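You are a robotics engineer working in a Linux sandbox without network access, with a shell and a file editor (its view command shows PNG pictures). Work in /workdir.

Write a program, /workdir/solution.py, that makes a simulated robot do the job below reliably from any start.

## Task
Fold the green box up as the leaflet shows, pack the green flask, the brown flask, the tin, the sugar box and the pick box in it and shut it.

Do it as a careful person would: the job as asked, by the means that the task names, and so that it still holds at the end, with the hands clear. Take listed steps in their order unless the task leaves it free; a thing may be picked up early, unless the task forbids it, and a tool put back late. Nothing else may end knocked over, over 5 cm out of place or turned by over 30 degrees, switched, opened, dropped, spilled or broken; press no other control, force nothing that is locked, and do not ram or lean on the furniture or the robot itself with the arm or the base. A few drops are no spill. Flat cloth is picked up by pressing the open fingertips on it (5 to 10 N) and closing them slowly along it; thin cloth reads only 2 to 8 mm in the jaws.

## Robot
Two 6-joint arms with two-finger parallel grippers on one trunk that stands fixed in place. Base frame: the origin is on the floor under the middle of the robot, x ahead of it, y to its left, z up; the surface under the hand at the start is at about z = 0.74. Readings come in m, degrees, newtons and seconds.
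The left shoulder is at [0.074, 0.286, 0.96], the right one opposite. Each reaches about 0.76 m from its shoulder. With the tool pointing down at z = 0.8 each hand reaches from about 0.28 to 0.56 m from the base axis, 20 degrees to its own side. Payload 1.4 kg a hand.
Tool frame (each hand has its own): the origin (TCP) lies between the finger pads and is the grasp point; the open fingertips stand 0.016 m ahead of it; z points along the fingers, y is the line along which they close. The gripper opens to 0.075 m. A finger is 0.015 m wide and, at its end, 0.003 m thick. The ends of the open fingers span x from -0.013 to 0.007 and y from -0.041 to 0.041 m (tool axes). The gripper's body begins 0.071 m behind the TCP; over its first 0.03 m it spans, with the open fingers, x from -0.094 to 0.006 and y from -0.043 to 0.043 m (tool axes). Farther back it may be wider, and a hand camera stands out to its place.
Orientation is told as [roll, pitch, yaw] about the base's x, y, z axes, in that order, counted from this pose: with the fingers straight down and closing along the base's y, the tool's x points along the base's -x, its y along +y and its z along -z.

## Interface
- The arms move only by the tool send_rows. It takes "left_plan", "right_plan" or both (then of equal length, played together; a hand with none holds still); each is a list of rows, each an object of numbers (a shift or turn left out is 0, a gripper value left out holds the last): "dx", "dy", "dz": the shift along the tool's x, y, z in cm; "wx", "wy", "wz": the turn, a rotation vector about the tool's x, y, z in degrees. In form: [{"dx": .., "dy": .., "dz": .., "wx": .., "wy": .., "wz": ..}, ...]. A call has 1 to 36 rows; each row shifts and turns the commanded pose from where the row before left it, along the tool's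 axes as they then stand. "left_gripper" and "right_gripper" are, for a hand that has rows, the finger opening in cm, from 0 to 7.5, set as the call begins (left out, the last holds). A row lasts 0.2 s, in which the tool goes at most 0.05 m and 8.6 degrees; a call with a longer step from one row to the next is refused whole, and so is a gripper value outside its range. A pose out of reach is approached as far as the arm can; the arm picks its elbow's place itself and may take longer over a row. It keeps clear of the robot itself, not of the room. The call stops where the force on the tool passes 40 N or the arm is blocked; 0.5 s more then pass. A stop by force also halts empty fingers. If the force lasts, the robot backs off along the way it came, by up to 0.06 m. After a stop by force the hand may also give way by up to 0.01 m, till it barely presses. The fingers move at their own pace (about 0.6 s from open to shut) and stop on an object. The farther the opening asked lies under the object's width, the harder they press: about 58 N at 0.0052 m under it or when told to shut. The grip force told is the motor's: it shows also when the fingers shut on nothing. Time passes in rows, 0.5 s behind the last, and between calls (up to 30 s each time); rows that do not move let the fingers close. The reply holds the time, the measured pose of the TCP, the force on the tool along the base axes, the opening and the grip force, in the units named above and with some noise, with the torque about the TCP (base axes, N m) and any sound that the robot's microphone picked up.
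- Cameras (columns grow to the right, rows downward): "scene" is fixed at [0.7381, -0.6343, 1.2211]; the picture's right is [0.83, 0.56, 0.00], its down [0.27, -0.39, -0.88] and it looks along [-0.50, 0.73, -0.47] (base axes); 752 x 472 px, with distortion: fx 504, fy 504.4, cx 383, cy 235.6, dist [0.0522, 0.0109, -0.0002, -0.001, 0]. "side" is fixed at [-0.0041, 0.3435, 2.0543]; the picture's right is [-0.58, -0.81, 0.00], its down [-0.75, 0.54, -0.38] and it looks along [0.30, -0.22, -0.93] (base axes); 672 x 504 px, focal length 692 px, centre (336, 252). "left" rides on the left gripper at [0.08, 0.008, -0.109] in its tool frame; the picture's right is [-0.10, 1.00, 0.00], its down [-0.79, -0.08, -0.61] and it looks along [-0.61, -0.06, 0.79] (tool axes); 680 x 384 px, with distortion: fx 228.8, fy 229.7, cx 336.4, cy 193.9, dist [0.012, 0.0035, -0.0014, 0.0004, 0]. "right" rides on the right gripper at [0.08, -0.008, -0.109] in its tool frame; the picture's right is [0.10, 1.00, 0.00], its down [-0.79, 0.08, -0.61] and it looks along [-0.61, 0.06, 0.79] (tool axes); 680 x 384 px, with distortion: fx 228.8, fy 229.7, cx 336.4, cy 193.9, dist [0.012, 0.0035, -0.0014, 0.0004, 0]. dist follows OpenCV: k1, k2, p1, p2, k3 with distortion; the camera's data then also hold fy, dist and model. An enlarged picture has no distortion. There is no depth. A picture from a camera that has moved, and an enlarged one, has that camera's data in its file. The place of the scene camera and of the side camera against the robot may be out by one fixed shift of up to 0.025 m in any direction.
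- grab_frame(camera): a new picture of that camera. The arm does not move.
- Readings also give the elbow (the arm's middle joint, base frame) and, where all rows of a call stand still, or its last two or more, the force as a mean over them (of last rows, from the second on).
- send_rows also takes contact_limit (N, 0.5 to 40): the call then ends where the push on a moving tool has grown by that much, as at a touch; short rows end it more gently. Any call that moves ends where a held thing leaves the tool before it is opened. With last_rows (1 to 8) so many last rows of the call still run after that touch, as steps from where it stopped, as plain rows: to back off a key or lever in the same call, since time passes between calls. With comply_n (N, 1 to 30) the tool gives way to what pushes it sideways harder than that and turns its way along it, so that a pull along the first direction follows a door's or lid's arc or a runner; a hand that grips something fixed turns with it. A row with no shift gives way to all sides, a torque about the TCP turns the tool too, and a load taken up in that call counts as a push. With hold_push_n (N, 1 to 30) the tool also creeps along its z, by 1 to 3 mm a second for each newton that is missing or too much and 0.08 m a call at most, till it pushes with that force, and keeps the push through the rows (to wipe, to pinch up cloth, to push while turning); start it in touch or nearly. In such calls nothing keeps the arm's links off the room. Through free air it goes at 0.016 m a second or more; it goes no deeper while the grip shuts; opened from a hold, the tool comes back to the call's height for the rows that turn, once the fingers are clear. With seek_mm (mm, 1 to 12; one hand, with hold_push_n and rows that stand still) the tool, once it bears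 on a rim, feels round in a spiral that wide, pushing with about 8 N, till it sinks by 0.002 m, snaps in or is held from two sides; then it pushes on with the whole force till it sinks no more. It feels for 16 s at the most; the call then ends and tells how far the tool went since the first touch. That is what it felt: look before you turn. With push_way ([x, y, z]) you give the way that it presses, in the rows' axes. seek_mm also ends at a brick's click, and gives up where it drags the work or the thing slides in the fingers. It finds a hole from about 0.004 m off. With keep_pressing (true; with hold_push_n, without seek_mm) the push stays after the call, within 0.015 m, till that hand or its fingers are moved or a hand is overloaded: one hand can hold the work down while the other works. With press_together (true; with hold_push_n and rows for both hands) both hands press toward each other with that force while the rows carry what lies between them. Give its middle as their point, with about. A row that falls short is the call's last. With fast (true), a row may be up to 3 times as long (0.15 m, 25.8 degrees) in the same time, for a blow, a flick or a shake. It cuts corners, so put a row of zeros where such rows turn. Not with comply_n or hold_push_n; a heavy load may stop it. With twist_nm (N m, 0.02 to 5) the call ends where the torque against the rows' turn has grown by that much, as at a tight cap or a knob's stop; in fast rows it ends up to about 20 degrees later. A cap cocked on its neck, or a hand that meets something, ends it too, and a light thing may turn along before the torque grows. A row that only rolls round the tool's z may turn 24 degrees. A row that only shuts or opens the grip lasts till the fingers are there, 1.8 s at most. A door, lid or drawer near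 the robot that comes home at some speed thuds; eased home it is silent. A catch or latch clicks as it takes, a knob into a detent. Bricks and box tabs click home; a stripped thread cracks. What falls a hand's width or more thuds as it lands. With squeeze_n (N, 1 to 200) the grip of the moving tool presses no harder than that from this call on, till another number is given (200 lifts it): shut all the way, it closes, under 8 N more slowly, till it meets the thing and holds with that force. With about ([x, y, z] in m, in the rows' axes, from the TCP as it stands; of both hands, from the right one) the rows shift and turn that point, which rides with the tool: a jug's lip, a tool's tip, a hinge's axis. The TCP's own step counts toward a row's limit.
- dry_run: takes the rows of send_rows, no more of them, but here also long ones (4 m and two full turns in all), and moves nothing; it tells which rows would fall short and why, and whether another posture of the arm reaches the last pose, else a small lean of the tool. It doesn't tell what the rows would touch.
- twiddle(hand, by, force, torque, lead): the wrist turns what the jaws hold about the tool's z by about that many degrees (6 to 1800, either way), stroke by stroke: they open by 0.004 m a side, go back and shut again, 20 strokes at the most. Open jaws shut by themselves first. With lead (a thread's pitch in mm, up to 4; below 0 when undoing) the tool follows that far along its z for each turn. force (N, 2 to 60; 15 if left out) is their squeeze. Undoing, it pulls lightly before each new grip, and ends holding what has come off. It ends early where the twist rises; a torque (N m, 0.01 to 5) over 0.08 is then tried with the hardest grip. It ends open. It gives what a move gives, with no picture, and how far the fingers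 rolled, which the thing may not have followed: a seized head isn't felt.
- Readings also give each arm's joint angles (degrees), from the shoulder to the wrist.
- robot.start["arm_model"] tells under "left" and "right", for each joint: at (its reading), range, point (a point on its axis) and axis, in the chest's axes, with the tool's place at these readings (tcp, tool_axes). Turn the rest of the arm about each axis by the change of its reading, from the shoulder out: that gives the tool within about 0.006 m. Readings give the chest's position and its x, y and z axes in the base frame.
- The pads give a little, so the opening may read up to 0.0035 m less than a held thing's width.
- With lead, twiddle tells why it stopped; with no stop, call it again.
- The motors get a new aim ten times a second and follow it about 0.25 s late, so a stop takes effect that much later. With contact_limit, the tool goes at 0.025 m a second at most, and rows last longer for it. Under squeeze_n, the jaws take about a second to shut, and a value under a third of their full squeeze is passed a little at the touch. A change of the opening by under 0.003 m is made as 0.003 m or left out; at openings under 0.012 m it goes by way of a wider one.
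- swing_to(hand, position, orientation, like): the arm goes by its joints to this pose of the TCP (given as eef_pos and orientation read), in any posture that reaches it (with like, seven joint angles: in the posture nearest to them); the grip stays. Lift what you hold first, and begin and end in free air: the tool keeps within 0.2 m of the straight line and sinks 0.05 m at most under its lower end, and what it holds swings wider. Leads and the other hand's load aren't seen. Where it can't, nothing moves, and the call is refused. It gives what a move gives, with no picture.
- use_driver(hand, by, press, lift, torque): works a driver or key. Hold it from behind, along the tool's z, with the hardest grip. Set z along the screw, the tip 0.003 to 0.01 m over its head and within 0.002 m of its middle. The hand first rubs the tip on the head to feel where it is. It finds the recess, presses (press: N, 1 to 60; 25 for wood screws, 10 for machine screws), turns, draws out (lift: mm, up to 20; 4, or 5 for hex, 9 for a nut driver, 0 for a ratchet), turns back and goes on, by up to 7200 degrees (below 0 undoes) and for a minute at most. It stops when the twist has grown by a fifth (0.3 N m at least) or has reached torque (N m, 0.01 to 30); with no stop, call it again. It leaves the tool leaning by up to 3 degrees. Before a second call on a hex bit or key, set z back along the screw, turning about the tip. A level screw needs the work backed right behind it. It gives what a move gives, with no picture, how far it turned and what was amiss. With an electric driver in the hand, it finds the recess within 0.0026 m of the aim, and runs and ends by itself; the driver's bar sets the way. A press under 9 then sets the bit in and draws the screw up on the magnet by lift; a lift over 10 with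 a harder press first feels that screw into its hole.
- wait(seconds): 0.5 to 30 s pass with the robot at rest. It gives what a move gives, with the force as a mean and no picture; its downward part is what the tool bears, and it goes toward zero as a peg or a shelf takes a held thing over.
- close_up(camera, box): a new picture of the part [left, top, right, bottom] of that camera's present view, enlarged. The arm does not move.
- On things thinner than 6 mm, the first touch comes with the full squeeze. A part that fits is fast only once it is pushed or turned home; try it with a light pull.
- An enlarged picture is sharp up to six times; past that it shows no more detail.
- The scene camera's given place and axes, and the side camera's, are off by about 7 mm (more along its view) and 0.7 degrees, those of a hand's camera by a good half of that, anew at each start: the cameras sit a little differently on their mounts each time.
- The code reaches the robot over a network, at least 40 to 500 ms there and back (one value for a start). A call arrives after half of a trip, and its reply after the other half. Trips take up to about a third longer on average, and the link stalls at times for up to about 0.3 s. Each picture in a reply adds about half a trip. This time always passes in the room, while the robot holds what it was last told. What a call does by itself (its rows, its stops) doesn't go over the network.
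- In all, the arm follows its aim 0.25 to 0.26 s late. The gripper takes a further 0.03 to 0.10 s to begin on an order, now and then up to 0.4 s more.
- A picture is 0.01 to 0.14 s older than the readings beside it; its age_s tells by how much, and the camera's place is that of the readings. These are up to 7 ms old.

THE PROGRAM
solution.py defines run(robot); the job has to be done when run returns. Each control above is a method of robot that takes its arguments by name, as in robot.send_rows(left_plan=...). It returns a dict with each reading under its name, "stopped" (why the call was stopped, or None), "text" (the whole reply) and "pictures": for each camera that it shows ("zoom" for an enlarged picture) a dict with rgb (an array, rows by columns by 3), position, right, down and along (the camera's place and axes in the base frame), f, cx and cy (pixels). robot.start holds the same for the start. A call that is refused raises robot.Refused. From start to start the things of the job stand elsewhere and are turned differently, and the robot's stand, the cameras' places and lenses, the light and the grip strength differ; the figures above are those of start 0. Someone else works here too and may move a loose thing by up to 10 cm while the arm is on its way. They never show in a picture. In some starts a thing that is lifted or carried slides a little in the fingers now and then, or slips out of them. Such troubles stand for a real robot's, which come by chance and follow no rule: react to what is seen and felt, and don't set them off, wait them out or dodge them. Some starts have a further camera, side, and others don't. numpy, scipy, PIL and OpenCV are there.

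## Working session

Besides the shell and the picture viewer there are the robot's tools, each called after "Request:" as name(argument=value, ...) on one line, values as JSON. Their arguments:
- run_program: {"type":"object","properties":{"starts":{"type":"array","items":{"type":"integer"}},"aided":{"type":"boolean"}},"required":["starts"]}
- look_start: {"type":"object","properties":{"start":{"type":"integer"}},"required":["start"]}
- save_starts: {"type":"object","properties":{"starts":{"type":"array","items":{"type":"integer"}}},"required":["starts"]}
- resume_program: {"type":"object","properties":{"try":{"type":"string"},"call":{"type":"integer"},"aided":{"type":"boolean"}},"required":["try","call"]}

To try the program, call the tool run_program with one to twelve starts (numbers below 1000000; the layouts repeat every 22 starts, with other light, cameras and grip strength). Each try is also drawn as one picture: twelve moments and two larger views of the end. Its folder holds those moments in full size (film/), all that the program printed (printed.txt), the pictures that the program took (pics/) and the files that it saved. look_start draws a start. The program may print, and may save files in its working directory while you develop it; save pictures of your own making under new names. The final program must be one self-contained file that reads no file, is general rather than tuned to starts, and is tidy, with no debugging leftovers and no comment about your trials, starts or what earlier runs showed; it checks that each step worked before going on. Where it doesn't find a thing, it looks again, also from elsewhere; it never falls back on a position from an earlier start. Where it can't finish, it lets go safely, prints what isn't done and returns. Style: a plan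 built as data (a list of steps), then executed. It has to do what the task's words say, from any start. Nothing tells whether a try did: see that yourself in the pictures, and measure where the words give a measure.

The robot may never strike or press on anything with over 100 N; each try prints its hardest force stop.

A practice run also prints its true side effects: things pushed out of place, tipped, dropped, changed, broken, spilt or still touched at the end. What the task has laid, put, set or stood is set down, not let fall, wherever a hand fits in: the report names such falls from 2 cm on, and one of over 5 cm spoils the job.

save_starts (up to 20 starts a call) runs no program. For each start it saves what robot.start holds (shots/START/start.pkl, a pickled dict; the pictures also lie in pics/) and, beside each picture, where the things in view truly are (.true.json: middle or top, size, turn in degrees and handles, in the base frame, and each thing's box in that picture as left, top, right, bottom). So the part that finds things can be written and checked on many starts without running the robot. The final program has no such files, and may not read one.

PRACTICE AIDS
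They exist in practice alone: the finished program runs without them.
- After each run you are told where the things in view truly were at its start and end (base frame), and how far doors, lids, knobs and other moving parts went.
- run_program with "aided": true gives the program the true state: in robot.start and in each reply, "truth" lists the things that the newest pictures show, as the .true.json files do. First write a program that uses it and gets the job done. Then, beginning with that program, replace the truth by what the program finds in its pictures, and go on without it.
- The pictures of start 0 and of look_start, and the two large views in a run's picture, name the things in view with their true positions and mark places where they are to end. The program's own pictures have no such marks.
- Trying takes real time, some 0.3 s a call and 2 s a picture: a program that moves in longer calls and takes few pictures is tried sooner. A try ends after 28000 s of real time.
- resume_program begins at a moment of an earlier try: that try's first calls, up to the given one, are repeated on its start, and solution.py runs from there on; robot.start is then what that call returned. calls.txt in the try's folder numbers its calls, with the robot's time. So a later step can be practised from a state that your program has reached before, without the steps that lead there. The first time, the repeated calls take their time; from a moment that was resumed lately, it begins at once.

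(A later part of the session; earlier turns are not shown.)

Request:
run_program(starts=[1016,1019,1021,1014,1017,1000], aided=true)

```text
start 1016: the program ran to its end; ended at 621 s after 239 calls; force stops 0; side effects: none; picture: runs/109_start1016/film.png
truly, at the start (base frame, m): green box middle [0.366, 0.305, 0.741], turned 168.0 degrees; green flask middle [0.525, -0.222, 0.758], turned 115.0 degrees; green box inside top [0.365, 0.303, 0.743], turned 168.0 degrees; brown flask middle [0.594, -0.19, 0.758], turned 115.0 degrees; tin middle [0.42, -0.319, 0.757], turned 115.0 degrees; sugar box middle [0.383, -0.238, 0.758], turned 115.0 degrees; pick box middle [0.462, -0.25, 0.757], turned 115.0 degrees; green box lid middle [0.32, 0.099, 0.741], turned to 0.0 degrees (shut 90.0, open 0.0); green box back wall middle [0.342, 0.199, 0.741], turned to -0.0 degrees (shut 90.0, open 0.0); green box right lid wing middle [0.2, 0.122, 0.741], turned to 0.0 degrees (shut 90.0, open 0.0); green box lid flap middle [0.299, 0.002, 0.741], turned to 0.0 degrees (shut 90.0, open 0.0); green box left lid wing middle [0.439, 0.069, 0.741], turned to 0.0 degrees (shut 90.0, open 0.0); green box right back ear middle [0.213, 0.229, 0.741], turned to 0.0 degrees (shut 90.0, open 0.0); green box left back ear middle [0.472, 0.171, 0.741], turned to 0.0 degrees (shut 90.0, open 0.0); green box right side middle [0.236, 0.334, 0.741], turned to 0.0 degrees (shut 90.0, open 0.0); green box left side middle [0.496, 0.276, 0.741], turned to 0.0 degrees (shut 90.0, open 0.0)
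truly, at the end (base frame, m): green box middle [0.389, 0.346, 0.742], turned 170.0 degrees; green flask middle [0.525, -0.222, 0.758], turned 115.0 degrees; green box inside top [0.389, 0.344, 0.743], turned 170.0 degrees; brown flask middle [0.594, -0.19, 0.758], turned 115.0 degrees; tin middle [0.42, -0.319, 0.757], turned 115.0 degrees; sugar box middle [0.383, -0.238, 0.758], turned 115.0 degrees; pick box middle [0.462, -0.25, 0.757], turned 115.0 degrees; green box right front ear middle [0.325, 0.439, 0.77], turned to 84.4 degrees (shut 90.0, open 0.0); green box right side middle [0.282, 0.365, 0.768], turned to 85.2 degrees (shut 90.0, open 0.0); green box inner wall middle [0.418, 0.51, 0.751], turned to 8.7 degrees (shut 90.0, open 0.0); green box front wall middle [0.408, 0.453, 0.742], turned to 0.3 degrees (shut 90.0, open 0.0); green box wall top middle [0.413, 0.482, 0.742], turned to 8.3 degrees (shut 90.0, open 0.0); green box right back ear middle [0.297, 0.28, 0.77], turned to 84.8 degrees (shut 90.0, open 0.0); green box left front ear middle [0.482, 0.412, 0.771], turned to 83.9 degrees (shut 90.0, open 0.0); kit goods board middle [0.497, -0.234, 0.744], turned 115.0 degrees; green box left side middle [0.496, 0.327, 0.768], turned to 84.5 degrees (shut 90.0, open 0.0)
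truly, parts that move: green box lid turns from 90 (shut) to 0 (open) degrees: 0 at the start, 0 to 0.6 on the way, 0 at the end; green box back wall turns from 90 (shut) to 0 (open) degrees: -0 at the start, -0.2 to 1.8 on the way, -0.1 at the end; green box right lid wing turns from 90 (shut) to 0 (open) degrees: 0 at the start, 0 to 0.1 on the way, 0.1 at the end; green box lid flap turns from 90 (shut) to 0 (open) degrees: 0 at the start, 0 to 0.1 on the way, 0.1 at the end; green box left lid wing turns from 90 (shut) to 0 (open) degrees: 0 at the start, 0 to 0.1 on the way, 0.1 at the end; green box right back ear turns from 90 (shut) to 0 (open) degrees: 0 at the start, -27.4 to 146.2 on the way, 84.8 at the end; green box left back ear turns from 90 (shut) to 0 (open) degrees: 0 at the start, -18.2 to 146.3 on the way, 83.3 at the end; green box right side turns from 90 (shut) to 0 (open) degrees: 0 at the start, 0 to 146.9 on the way, 85.2 at the end
Trying to crease the top of the front wall: the left hand does not reach so far
Trying to crease the top of the front wall: the left hand does not reach so far
Trying to crease the top of the front wall: the fingers do not get hold of the strip
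Trying to crease the top of the front wall: the left hand does not reach so far
Trying to crease the top of the front wall: the left hand does not reach so far
GAVE UP at 8
far=84 near=86 top=8 FFE=84 NFE=85 NBE=85 FBE=83 top=6 calls 239 sim 621 real 772

start 1019: the program ran to its end; ended at 1930 s after 738 calls; force stops 1, the hardest at 78 N; side effects: none; picture: runs/109_start1019/film.png
truly, at the start (base frame, m): green box middle [0.499, 0.258, 0.741], turned -170.0 degrees; green flask middle [0.511, -0.27, 0.758], turned -115.0 degrees; green box inside top [0.499, 0.256, 0.743], turned -170.0 degrees; brown flask middle [0.442, -0.238, 0.758], turned -115.0 degrees; tin middle [0.653, -0.288, 0.757], turned -115.0 degrees; sugar box middle [0.614, -0.37, 0.758], turned -115.0 degrees; pick box middle [0.573, -0.3, 0.757], turned -115.0 degrees; green box right back ear middle [0.386, 0.129, 0.741], turned to 0.0 degrees (shut 90.0, open 0.0); green box right lid wing middle [0.414, 0.026, 0.741], turned to 0.0 degrees (shut 90.0, open 0.0); green box right side middle [0.367, 0.235, 0.741], turned to 0.0 degrees (shut 90.0, open 0.0); green box back wall middle [0.517, 0.151, 0.741], turned to -0.0 degrees (shut 90.0, open 0.0); green box lid middle [0.535, 0.05, 0.741], turned to 0.0 degrees (shut 90.0, open 0.0); green box right front ear middle [0.349, 0.341, 0.741], turned to -0.0 degrees (shut 90.0, open 0.0); green box lid flap middle [0.551, -0.047, 0.741], turned to 0.0 degrees (shut 90.0, open 0.0); green box front wall middle [0.48, 0.365, 0.741], turned to -0.0 degrees (shut 90.0, open 0.0); green box wall top middle [0.475, 0.394, 0.741], turned to -0.0 degrees (shut 90.0, open 0.0)
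truly, at the end (base frame, m): green box middle [0.416, 0.278, 0.741], turned -180.0 degrees; green flask middle [0.483, 0.278, 0.753], turned 90.0 degrees; green box inside top [0.416, 0.276, 0.743], turned -180.0 degrees; brown flask middle [0.434, 0.276, 0.753], turned 87.0 degrees; tin middle [0.383, 0.312, 0.752], turned -126.0 degrees; sugar box middle [0.386, 0.247, 0.753], turned 90.0 degrees; pick box middle [0.342, 0.281, 0.752], turned 90.0 degrees; green box right front ear middle [0.338, 0.356, 0.768], turned to 89.6 degrees (shut 90.0, open 0.0); green box wall top middle [0.415, 0.356, 0.794], turned to 93.0 degrees (shut 90.0, open 0.0); green box front wall middle [0.415, 0.36, 0.768], turned to 89.5 degrees (shut 90.0, open 0.0); green box lid flap middle [0.415, 0.348, 0.773], turned to 87.7 degrees (shut 90.0, open 0.0); green box inner wall middle [0.415, 0.353, 0.768], turned to 86.2 degrees (shut 90.0, open 0.0); green box right lid wing middle [0.314, 0.273, 0.775], turned to 91.6 degrees (shut 90.0, open 0.0); green box right side middle [0.309, 0.277, 0.768], turned to 89.7 degrees (shut 90.0, open 0.0); green box lid middle [0.416, 0.271, 0.795], turned to 91.9 degrees (shut 90.0, open 0.0); green box left front ear middle [0.493, 0.357, 0.768], turned to 89.6 degrees (shut 90.0, open 0.0)
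truly, parts that move: green box right back ear turns from 90 (shut) to 0 (open) degrees: 0 at the start, -16 to 162.7 on the way, 90.2 at the end; green box right lid wing turns from 90 (shut) to 0 (open) degrees: 0 at the start, 0 to 153.9 on the way, 91.6 at the end; green box right side turns from 90 (shut) to 0 (open) degrees: 0 at the start, 0 to 143.1 on the way, 89.7 at the end; green box back wall turns from 90 (shut) to 0 (open) degrees: -0 at the start, -0.8 to 90.6 on the way, 87.6 at the end; green box lid turns from 90 (shut) to 0 (open) degrees: 0 at the start, -0.8 to 92.4 on the way, 91.9 at the end; green box right front ear turns from 90 (shut) to 0 (open) degrees: -0 at the start, -15.8 to 146.7 on the way, 89.6 at the end; green box lid flap turns from 90 (shut) to 0 (open) degrees: 0 at the start, -0.1 to 126.3 on the way, 87.7 at the end; green box front wall turns from 90 (shut) to 0 (open) degrees: -0 at the start, -0.1 to 90.9 on the way, 89.5 at the end
Trying to roll the front wall in and lock it: the inner wall does not go down
Backing off: stopped in row 3 (left hand): the force on the tool passed its limit at 78 N (the readings are from after the stop); the commanded pose is now the measured one
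Trying to pack the tin: stopped in row 14 (right hand): the held thing left the tool; the commanded pose is now the measured one
far=87 near=85 top=5 FFE=84 NFE=86 NBE=86 FBE=84 top=57 top=68 front=90 NBE=96 FBE=96 FW=92 NW=92 flap=75 back=27 back=43 lid=8 back=88 lid=92 calls 738 sim 1930 real 2434

start 1021: the program ran to its end; ended at 1884 s after 702 calls; force stops 0; side effects: none; picture: runs/109_start1021/film.png
truly, at the start (base frame, m): green box middle [0.418, 0.164, 0.741], turned 170.0 degrees; green flask middle [0.414, -0.409, 0.758], turned 8.0 degrees; green box inside top [0.417, 0.162, 0.743], turned 170.0 degrees; brown flask middle [0.426, -0.484, 0.758], turned 8.0 degrees; tin middle [0.351, -0.281, 0.757], turned 8.0 degrees; sugar box middle [0.44, -0.267, 0.758], turned 8.0 degrees; pick box middle [0.405, -0.34, 0.757], turned 8.0 degrees; green box right lid wing middle [0.261, -0.027, 0.741], turned to 0.0 degrees (shut 90.0, open 0.0); green box right back ear middle [0.269, 0.08, 0.741], turned to 0.0 degrees (shut 90.0, open 0.0); kit goods board middle [0.411, -0.378, 0.744], turned 8.0 degrees; green box lid middle [0.382, -0.044, 0.741], turned to 0.0 degrees (shut 90.0, open 0.0); green box back wall middle [0.4, 0.057, 0.741], turned to -0.0 degrees (shut 90.0, open 0.0); green box lid flap middle [0.366, -0.141, 0.741], turned to 0.0 degrees (shut 90.0, open 0.0); green box right side middle [0.286, 0.186, 0.741], turned to 0.0 degrees (shut 90.0, open 0.0); green box left lid wing middle [0.502, -0.068, 0.741], turned to 0.0 degrees (shut 90.0, open 0.0); green box left back ear middle [0.531, 0.036, 0.741], turned to 0.0 degrees (shut 90.0, open 0.0)
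truly, at the end (base frame, m): green box middle [0.418, 0.355, 0.741], turned 166.0 degrees; green flask middle [0.491, 0.337, 0.753], turned -110.0 degrees; green box inside top [0.417, 0.354, 0.743], turned 166.0 degrees; brown flask middle [0.435, 0.351, 0.753], turned -103.0 degrees; tin middle [0.386, 0.328, 0.752], turned -91.0 degrees; sugar box middle [0.394, 0.396, 0.753], turned -105.0 degrees; pick box middle [0.345, 0.371, 0.752], turned -104.0 degrees; green box right front ear middle [0.362, 0.451, 0.768], turned to 89.6 degrees (shut 90.0, open 0.0); green box right side middle [0.314, 0.382, 0.768], turned to 89.4 degrees (shut 90.0, open 0.0); green box wall top middle [0.437, 0.432, 0.794], turned to 91.6 degrees (shut 90.0, open 0.0); green box front wall middle [0.438, 0.435, 0.768], turned to 89.5 degrees (shut 90.0, open 0.0); green box inner wall middle [0.436, 0.428, 0.768], turned to 87.6 degrees (shut 90.0, open 0.0); green box right lid wing middle [0.287, 0.251, 0.861], turned to 92.2 degrees (shut 90.0, open 0.0); green box right back ear middle [0.324, 0.301, 0.768], turned to 94.7 degrees (shut 90.0, open 0.0); kit goods board middle [0.411, -0.378, 0.744], turned 8.0 degrees; green box lid flap middle [0.377, 0.196, 0.932], turned to 75.8 degrees (shut 90.0, open 0.0)
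truly, parts that move: green box right lid wing turns from 90 (shut) to 0 (open) degrees: 0 at the start, 0 to 154.9 on the way, 92.2 at the end; green box right back ear turns from 90 (shut) to 0 (open) degrees: 0 at the start, -23.8 to 158.7 on the way, 94.7 at the end; green box lid turns from 90 (shut) to 0 (open) degrees: 0 at the start, -0.8 to 40 on the way, 20 at the end; green box back wall turns from 90 (shut) to 0 (open) degrees: -0 at the start, -0.1 to 90.8 on the way, 45.5 at the end; green box lid flap turns from 90 (shut) to 0 (open) degrees: 0 at the start, -0.1 to 126.8 on the way, 75.8 at the end; green box right side turns from 90 (shut) to 0 (open) degrees: 0 at the start, 0 to 146 on the way, 89.4 at the end; green box left lid wing turns from 90 (shut) to 0 (open) degrees: 0 at the start, 0 to 139.3 on the way, 77.8 at the end; green box left back ear turns from 90 (shut) to 0 (open) degrees: 0 at the start, -26.8 to 161.5 on the way, 96 at the end
Trying to shut the lid: the lid is not down
Trying to shut the lid: the box is not to be seen
Trying to shut the lid: the box is not to be seen
Trying to shut the lid: the box is not to be seen
Trying to shut the lid: the box is not to be seen
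GAVE UP at 24
far=87 near=86 top=2 FFE=84 NFE=85 NBE=86 FBE=83 top=58 top=67 front=90 NBE=95 FBE=96 FW=83 NW=92 flap=75 back=27 back=43 lid=7 back=46 lid=20 calls 702 sim 1884 real 2330

start 1014: the program ran to its end; ended at 1592 s after 593 calls; force stops 0; side effects: none; picture: runs/109_start1014/film.png
truly, at the start (base frame, m): green box middle [0.402, 0.261, 0.741], turned -168.0 degrees; green flask middle [0.377, -0.189, 0.758], turned -90.0 degrees; green box inside top [0.403, 0.259, 0.743], turned -168.0 degrees; brown flask middle [0.301, -0.189, 0.758], turned -90.0 degrees; tin middle [0.513, -0.145, 0.757], turned -90.0 degrees; sugar box middle [0.513, -0.235, 0.758], turned -90.0 degrees; pick box middle [0.446, -0.19, 0.757], turned -90.0 degrees; green box right back ear middle [0.295, 0.127, 0.741], turned to 0.0 degrees (shut 90.0, open 0.0); green box right lid wing middle [0.328, 0.025, 0.741], turned to 0.0 degrees (shut 90.0, open 0.0); green box back wall middle [0.425, 0.155, 0.741], turned to -0.0 degrees (shut 90.0, open 0.0); green box right side middle [0.272, 0.232, 0.741], turned to 0.0 degrees (shut 90.0, open 0.0); green box lid middle [0.447, 0.054, 0.741], turned to 0.0 degrees (shut 90.0, open 0.0); green box lid flap middle [0.468, -0.042, 0.741], turned to 0.0 degrees (shut 90.0, open 0.0); green box right front ear middle [0.249, 0.337, 0.741], turned to -0.0 degrees (shut 90.0, open 0.0); green box left back ear middle [0.555, 0.184, 0.741], turned to 0.0 degrees (shut 90.0, open 0.0); green box left lid wing middle [0.568, 0.077, 0.741], turned to 0.0 degrees (shut 90.0, open 0.0)
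truly, at the end (base frame, m): green box middle [0.404, 0.273, 0.741], turned -178.0 degrees; green flask middle [0.47, 0.277, 0.753], turned 91.0 degrees; green box inside top [0.405, 0.271, 0.743], turned -178.0 degrees; brown flask middle [0.423, 0.273, 0.753], turned 89.0 degrees; tin middle [0.369, 0.307, 0.752], turned -177.0 degrees; sugar box middle [0.372, 0.241, 0.753], turned 92.0 degrees; pick box middle [0.327, 0.274, 0.752], turned 92.0 degrees; green box right front ear middle [0.325, 0.349, 0.768], turned to 89.6 degrees (shut 90.0, open 0.0); green box wall top middle [0.402, 0.351, 0.794], turned to 92.3 degrees (shut 90.0, open 0.0); green box front wall middle [0.402, 0.355, 0.768], turned to 89.5 degrees (shut 90.0, open 0.0); green box lid flap middle [0.402, 0.343, 0.773], turned to 88.0 degrees (shut 90.0, open 0.0); green box inner wall middle [0.402, 0.348, 0.768], turned to 87.0 degrees (shut 90.0, open 0.0); kit goods board middle [0.407, -0.19, 0.744], turned -90.0 degrees; green box right lid wing middle [0.303, 0.267, 0.775], turned to 89.9 degrees (shut 90.0, open 0.0); green box right side middle [0.298, 0.27, 0.768], turned to 89.7 degrees (shut 90.0, open 0.0); green box lid middle [0.405, 0.266, 0.795], turned to 91.8 degrees (shut 90.0, open 0.0)
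truly, parts that move: green box right back ear turns from 90 (shut) to 0 (open) degrees: 0 at the start, -21.2 to 159.1 on the way, 92 at the end; green box right lid wing turns from 90 (shut) to 0 (open) degrees: 0 at the start, 0 to 151 on the way, 89.9 at the end; green box back wall turns from 90 (shut) to 0 (open) degrees: -0 at the start, -0.4 to 90.6 on the way, 87.9 at the end; green box right side turns from 90 (shut) to 0 (open) degrees: 0 at the start, 0 to 144.9 on the way, 89.7 at the end; green box lid turns from 90 (shut) to 0 (open) degrees: 0 at the start, -0.8 to 92.9 on the way, 91.8 at the end; green box lid flap turns from 90 (shut) to 0 (open) degrees: 0 at the start, 0 to 132.7 on the way, 88 at the end; green box right front ear turns from 90 (shut) to 0 (open) degrees: -0 at the start, -20.9 to 145.8 on the way, 89.6 at the end; green box left back ear turns from 90 (shut) to 0 (open) degrees: 0 at the start, -25.2 to 161.6 on the way, 94.7 at the end
far=86 near=86 top=4 FFE=84 NFE=85 NBE=86 FBE=83 top=52 top=68 front=90 NBE=95 FBE=96 FW=87 NW=90 flap=79 back=26 back=43 lid=10 back=88 lid=92 calls 593 sim 1592 real 2028

start 1017: the program ran to its end; ended at 1442 s after 565 calls; force stops 0; side effects: none; picture: runs/109_start1017/film.png
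truly, at the start (base frame, m): green box middle [0.377, 0.145, 0.741], turned 174.0 degrees; green flask middle [0.343, -0.379, 0.758], turned -93.0 degrees; green box inside top [0.377, 0.143, 0.743], turned 174.0 degrees; brown flask middle [0.267, -0.375, 0.758], turned -93.0 degrees; tin middle [0.481, -0.341, 0.757], turned -93.0 degrees; sugar box middle [0.477, -0.431, 0.758], turned -93.0 degrees; pick box middle [0.412, -0.383, 0.757], turned -93.0 degrees; green box right back ear middle [0.233, 0.053, 0.741], turned to 0.0 degrees (shut 90.0, open 0.0); green box right lid wing middle [0.231, -0.055, 0.741], turned to 0.0 degrees (shut 90.0, open 0.0); green box back wall middle [0.365, 0.037, 0.741], turned to -0.0 degrees (shut 90.0, open 0.0); green box lid middle [0.353, -0.065, 0.741], turned to 0.0 degrees (shut 90.0, open 0.0); green box right side middle [0.245, 0.159, 0.741], turned to 0.0 degrees (shut 90.0, open 0.0); green box lid flap middle [0.342, -0.163, 0.741], turned to 0.0 degrees (shut 90.0, open 0.0); green box left lid wing middle [0.474, -0.082, 0.741], turned to 0.0 degrees (shut 90.0, open 0.0); green box left back ear middle [0.497, 0.023, 0.741], turned to 0.0 degrees (shut 90.0, open 0.0); kit goods board middle [0.374, -0.381, 0.744], turned -93.0 degrees
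truly, at the end (base frame, m): green box middle [0.396, 0.281, 0.741], turned -177.0 degrees; green flask middle [0.462, 0.289, 0.753], turned -88.0 degrees; green box inside top [0.396, 0.28, 0.743], turned -177.0 degrees; brown flask middle [0.414, 0.289, 0.753], turned -88.0 degrees; tin middle [0.372, 0.25, 0.752], turned 180.0 degrees; sugar box middle [0.363, 0.316, 0.753], turned -88.0 degrees; pick box middle [0.323, 0.277, 0.752], turned -87.0 degrees; green box wall top middle [0.393, 0.36, 0.794], turned to 93.7 degrees (shut 90.0, open 0.0); green box right front ear middle [0.316, 0.356, 0.768], turned to 89.6 degrees (shut 90.0, open 0.0); green box front wall middle [0.393, 0.363, 0.768], turned to 89.5 degrees (shut 90.0, open 0.0); green box inner wall middle [0.393, 0.356, 0.768], turned to 85.6 degrees (shut 90.0, open 0.0); kit goods board middle [0.374, -0.381, 0.744], turned -93.0 degrees; green box lid flap middle [0.393, 0.351, 0.766], turned to 85.0 degrees (shut 90.0, open 0.0); green box right side middle [0.29, 0.276, 0.768], turned to 89.9 degrees (shut 90.0, open 0.0); green box right lid wing middle [0.294, 0.272, 0.771], turned to 88.1 degrees (shut 90.0, open 0.0); green box left front ear middle [0.47, 0.363, 0.768], turned to 89.6 degrees (shut 90.0, open 0.0)
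truly, parts that move: green box right back ear turns from 90 (shut) to 0 (open) degrees: 0 at the start, -25.7 to 164.1 on the way, 89.5 at the end; green box right lid wing turns from 90 (shut) to 0 (open) degrees: 0 at the start, 0 to 143.5 on the way, 88.1 at the end; green box back wall turns from 90 (shut) to 0 (open) degrees: -0 at the start, -0.1 to 90.6 on the way, 87.8 at the end; green box lid turns from 90 (shut) to 0 (open) degrees: 0 at the start, -0.7 to 94.7 on the way, 94.7 at the end; green box right side turns from 90 (shut) to 0 (open) degrees: 0 at the start, 0 to 146.4 on the way, 89.9 at the end; green box lid flap turns from 90 (shut) to 0 (open) degrees: 0 at the start, -0.1 to 118.6 on the way, 85 at the end; green box left lid wing turns from 90 (shut) to 0 (open) degrees: 0 at the start, 0 to 145.5 on the way, 88.1 at the end; green box left back ear turns from 90 (shut) to 0 (open) degrees: 0 at the start, -18.5 to 161.5 on the way, 94.4 at the end
Trying to pack the sugar box: stopped in row 9 (right hand): the held thing left the tool; the commanded pose is now the measured one
far=84 near=86 top=7 FFE=85 NFE=85 NBE=85 FBE=83 top=58 top=71 front=90 NBE=98 FBE=96 FW=87 NW=85 flap=70 back=27 back=42 lid=6 back=88 lid=95 calls 565 sim 1442 real 1875

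start 1000: the program ran to its end; ended at 1558 s after 632 calls; force stops 0; side effects: none; picture: runs/109_start1000/film.png
truly, at the start (base frame, m): green box middle [0.34, 0.255, 0.741], turned 177.0 degrees; green flask middle [0.439, -0.24, 0.758], turned 103.0 degrees; green box inside top [0.34, 0.253, 0.743], turned 177.0 degrees; brown flask middle [0.513, -0.224, 0.758], turned 103.0 degrees; tin middle [0.316, -0.313, 0.757], turned 103.0 degrees; sugar box middle [0.296, -0.225, 0.758], turned 103.0 degrees; pick box middle [0.372, -0.255, 0.757], turned 103.0 degrees; green box back wall middle [0.335, 0.146, 0.741], turned to -0.0 degrees (shut 90.0, open 0.0); green box lid middle [0.33, 0.044, 0.741], turned to 0.0 degrees (shut 90.0, open 0.0); green box right lid wing middle [0.207, 0.046, 0.741], turned to 0.0 degrees (shut 90.0, open 0.0); green box right back ear middle [0.202, 0.153, 0.741], turned to 0.0 degrees (shut 90.0, open 0.0); green box left lid wing middle [0.452, 0.035, 0.741], turned to 0.0 degrees (shut 90.0, open 0.0); green box left back ear middle [0.468, 0.141, 0.741], turned to 0.0 degrees (shut 90.0, open 0.0); green box lid flap middle [0.325, -0.055, 0.741], turned to 0.0 degrees (shut 90.0, open 0.0); green box right side middle [0.207, 0.261, 0.741], turned to 0.0 degrees (shut 90.0, open 0.0); green box left side middle [0.473, 0.248, 0.741], turned to 0.0 degrees (shut 90.0, open 0.0)
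truly, at the end (base frame, m): green box middle [0.395, 0.276, 0.741], turned 177.0 degrees; green flask middle [0.463, 0.27, 0.753], turned 86.0 degrees; green box inside top [0.395, 0.274, 0.743], turned 177.0 degrees; brown flask middle [0.419, 0.274, 0.753], turned 87.0 degrees; tin middle [0.366, 0.307, 0.752], turned 12.0 degrees; sugar box middle [0.368, 0.238, 0.753], turned -93.0 degrees; pick box middle [0.32, 0.28, 0.752], turned 87.0 degrees; green box wall top middle [0.4, 0.354, 0.794], turned to 91.4 degrees (shut 90.0, open 0.0); green box right front ear middle [0.323, 0.358, 0.767], turned to 89.6 degrees (shut 90.0, open 0.0); green box front wall middle [0.4, 0.357, 0.768], turned to 89.5 degrees (shut 90.0, open 0.0); green box inner wall middle [0.399, 0.35, 0.768], turned to 87.8 degrees (shut 90.0, open 0.0); green box lid flap middle [0.399, 0.346, 0.766], turned to 85.2 degrees (shut 90.0, open 0.0); kit goods board middle [0.409, -0.246, 0.744], turned 103.0 degrees; green box right side middle [0.29, 0.282, 0.768], turned to 91.4 degrees (shut 90.0, open 0.0); green box right lid wing middle [0.294, 0.277, 0.771], turned to 93.2 degrees (shut 90.0, open 0.0); green box lid middle [0.395, 0.269, 0.791], turned to 94.5 degrees (shut 90.0, open 0.0)
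truly, parts that move: green box back wall turns from 90 (shut) to 0 (open) degrees: -0 at the start, -0.1 to 90.5 on the way, 87.9 at the end; green box lid turns from 90 (shut) to 0 (open) degrees: 0 at the start, -0.8 to 94.5 on the way, 94.5 at the end; green box right lid wing turns from 90 (shut) to 0 (open) degrees: 0 at the start, 0 to 156.9 on the way, 93.2 at the end; green box right back ear turns from 90 (shut) to 0 (open) degrees: 0 at the start, -19.9 to 160.3 on the way, 89.6 at the end; green box left lid wing turns from 90 (shut) to 0 (open) degrees: 0 at the start, 0 to 144.2 on the way, 88.1 at the end; green box left back ear turns from 90 (shut) to 0 (open) degrees: 0 at the start, -20.5 to 162 on the way, 94.7 at the end; green box lid flap turns from 90 (shut) to 0 (open) degrees: 0 at the start, -0.1 to 115.1 on the way, 85.2 at the end; green box right side turns from 90 (shut) to 0 (open) degrees: 0 at the start, 0 to 144.3 on the way, 91.4 at the end
Trying to pack the brown flask: stopped in row 12 (right hand): the held thing left the tool; the commanded pose is now the measured one
Trying to pack the sugar box: left hand out of reach, approached as far as the arm can: row 4 (row 4: the arm would meet the robot's body; short by 0.004 m and 0.0 degrees)
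Trying to pack the sugar box: left hand out of reach, approached as far as the arm can: row 3 (row 3: the arm would meet the robot's body; short by 0.004 m and 0.0 degrees)
far=85 near=85 top=2 FFE=84 NFE=86 NBE=86 FBE=85 top=57 top=67 front=90 NBE=96 FBE=96 FW=86 NW=94 flap=67 back=27 back=42 lid=8 back=88 lid=94 calls 632 sim 1558 real 2000
```

```bash
cd /workdir
t=runs/109_start1021/trace.txt; awk '/STEP 13/,/STEP 14/' $t | grep -E "LOOK|sweep" | cut -c1-125 | tail -22; echo; awk '/STEP 24/,0' $t | grep -E "LOOK|tuck|toget|shut_lid" | cut -c1-120 | sed 's/ w0\/[0-9]*//' | sed -n '4,9p;14,26p'; grep -n "FW=" $t | cut -c1-110 | tail -6
```

```text
317 approach LOOK n120 s0.80 c0.98 k1 B 396 348 0 box 1 -2 0  
320 sweep L 98 -211 33 e 0 4 0 F -4 -1 -2 w75/2 box -4 0 1 FW=91  
321 sweep L 95 -211 33 e 10 4 4 F -5 -1 -2 w75/2 box -4 0 1 FW=96  
322 sweep L 95 -212 27 e 20 3 7 F -4 -1 -5 w75/2 box -4 0 1   
323 sweep L 94 -212 25 e 19 3 6 F -5 -0 -4 w75/2 box -4 0 1 FW=99  
324 sweep L 93 -212 25 e 17 3 5 F -6 -0 -5 w75/3 box -4 0 1 FW=102  
325 sweep L 88 -212 23 e 13 3 4 F -5 -0 -4 w75/2 box -4 0 1 FW=115  
326 sweep L 84 -212 21 e 8 3 2 F -5 -0 -2 w75/3 box -4 0 1 FW=128  
327 sweep L 83 -212 21 e 8 3 1 F -5 -0 -2 w75/2 box -5 0 1 FW=130  
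328 sweep L 86 -213 78 e 5 2 6 F -1 -0 2 w74/0 box -6 -0 1 FW=77  
330 survey LOOK n160 s0.92 c0.95 k2 FW:78~1.1/77 B 389 350 2 box 0 -2 -0  
332 approach LOOK n116 s0.79 c0.98 k1 B 389 350 1 box 1 -3 0  
335 sweep L 94 -213 30 e -3 2 -3 F -3 0 1 w75/0 box 1 -3 0 FW=107  
336 sweep L 90 -213 28 e 5 2 0 F -3 0 -1 w75/0 box 1 -3 0 FW=116  
337 sweep L 86 -213 25 e 11 2 7 F -2 -1 -4 w75/0 box 1 -3 0 FW=127  
338 sweep L 85 -213 24 e 10 2 6 F -3 -0 -4 w75/0 box 1 -3 0 FW=130  
339 sweep L 84 -213 24 e 9 2 6 F -4 -0 -4 w75/0 box 1 -3 0   
340 sweep L 83 -213 23 e 8 2 5 F -4 -0 -4 w75/0 box 1 -3 0 FW=133  
341 sweep L 81 -213 22 e 7 2 3 F -4 -0 -4 w75/0 box 1 -3 0 FW=137  
342 sweep L 80 -213 21 e 6 2 3 F -4 -0 -4 w75/0 box 1 -3 0 FW=139  
343 sweep L 87 -213 79 e 7 2 6 F -1 -1 -1 w75/0 box 1 -3 0 FW=83  
345 survey LOOK n162 s0.93 c0.95 k2 FW:83~1.1/83 B 389 350 2 box 1 -3 -1  

638 tuck_flap held 45 R -28 -9 130 e 2 6 17 F -1 -1 -0 box -1 6 -1 lid=39 back=91  
639 together held 52 L 2 116 102 e 2 2 2 F -0 -1 -2 box 3 21 -3   
640 tuck_flap L 4 65 97 e 4 -0 0 F -1 -3 -2 box 3 21 -3 flap=83  
641 together held 52 L 4 63 92 e 4 -1 -1 F -1 -2 -1 box 3 21 -3 flap=90  
642 together held 57 L 5 59 58 e 5 -5 3 F -1 -2 -2 box 7 33 -5 flap=111  
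643 tuck_flap held 58 R -23 20 120 e 7 14 44 F 1 3 -10 box 8 35 -6 flap=116  
648 tuck_flap held 63 R -26 18 108 e 4 13 32 F 2 5 -22 box 8 36 -6   
649 together held 59 L 2 111 122 e 2 1 2 F -0 -1 -1 box 8 38 -6 NBE=98 flap=76  
650 shut_lid held 67 R -20 26 103 e 10 17 45 F 0 1 -9 box 13 54 -9   
651 shut_lid held 76 R -27 15 81 e 3 7 24 F 1 2 -7 box 16 62 -8 flap=78  
652 shut_lid held 76 R -26 16 81 e 4 7 24 F 1 2 -7 box 16 63 -8   
653 shut_lid held 56 R -33 9 118 e -3 1 0 F -1 -3 2 box 14 79 -14 NBE=95 lid=26 back=75 flap=76  
655 shut_lid held -70 R -107 -574 209 e -1 -0 1 F 0 0 -1 box 15 79 -13   
657 survey LOOK n120 s0.67 c0.87 k12 back:96~0.9/46 lid:12~1.0/20 B 442 205 -12 box -47 144 1  
665 survey BADLOOK n76 s0.45 c0.65 k12 back:96~0.8/46 lid:104~15.0/20 B 442 205 -12 box -47 144 1  
667 survey BADLOOK n59 s0.29 c0.84 k12 back:95~4.8/46 lid:12~6.3/20 B 442 205 -12 box -47 144 1  
675 survey BADLOOK n50 s0.32 c0.63 k12 back:89~2.9/46 lid:13~3.1/20 B 442 205 -12 box -47 144 1  
677 survey BADLOOK n61 s0.29 c0.84 k12 back:94~4.7/46 lid:12~6.2/20 B 442 205 -12 box -47 144 1  
685 survey BADLOOK n56 s0.40 c0.63 k12 back:96~0.9/46 lid:88~15.0/20 B 442 205 -12 box -47 144 1  
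365:338 sweep L 85 -213 24 e 10 2 6 F -3 -0 -4 w75/0 box 1 -3 0 FW=130  
367:340 sweep L 83 -213 23 e 8 2 5 F -4 -0 -4 w75/0 box 1 -3 0 FW=133  
368:341 sweep L 81 -213 22 e 7 2 3 F -4 -0 -4 w75/0 box 1 -3 0 FW=137  
369:342 sweep L 80 -213 21 e 6 2 3 F -4 -0 -4 w75/0 box 1 -3 0 FW=139  
370:343 sweep L 87 -213 79 e 7 2 6 F -1 -1 -1 w75/0 box 1 -3 0 FW=83  
715:656 survey L -66 -29 211 e 4 1 1 F -1 -0 -1 w0/45 box 15 79 -13 lid=20 FW=78  
```

```bash
cd /workdir && wc -l src/*.py && cat dev/mk.sh
```

```text
  246 src/a_geometry.py
  132 src/b_box.py
  239 src/c_seeing.py
  146 src/d_goods.py
  154 src/e_hands.py
  224 src/f_bench.py
  335 src/g_folding.py
  304 src/h_packing.py
   70 src/i_plan.py
 1850 total
#!/bin/bash
# mk.sh final | mk.sh [LAST] [RUNPREFIX FIRST] [extra.py]
cd /workdir; cat src/*.py > solution.py
[ "$1" = final ] && exit
cat dev/rig.py >> solution.py
if [ -n "$2" ]; then echo "RESUME, FIRST, LAST = '$2*/ck_$3.pkl', 0, ${1:-None}" >> solution.py; grep " CK $3\$" runs/$2*/trace.txt | sed 's#runs/##; s#/trace.txt##; s# mark CK.*##' | tr '\n' ' '; else echo "RESUME, FIRST, LAST = None, 0, ${1:-None}" >> solution.py; fi
[ -n "$4" ] && cat $4 >> solution.py
python -m py_compile solution.py
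```

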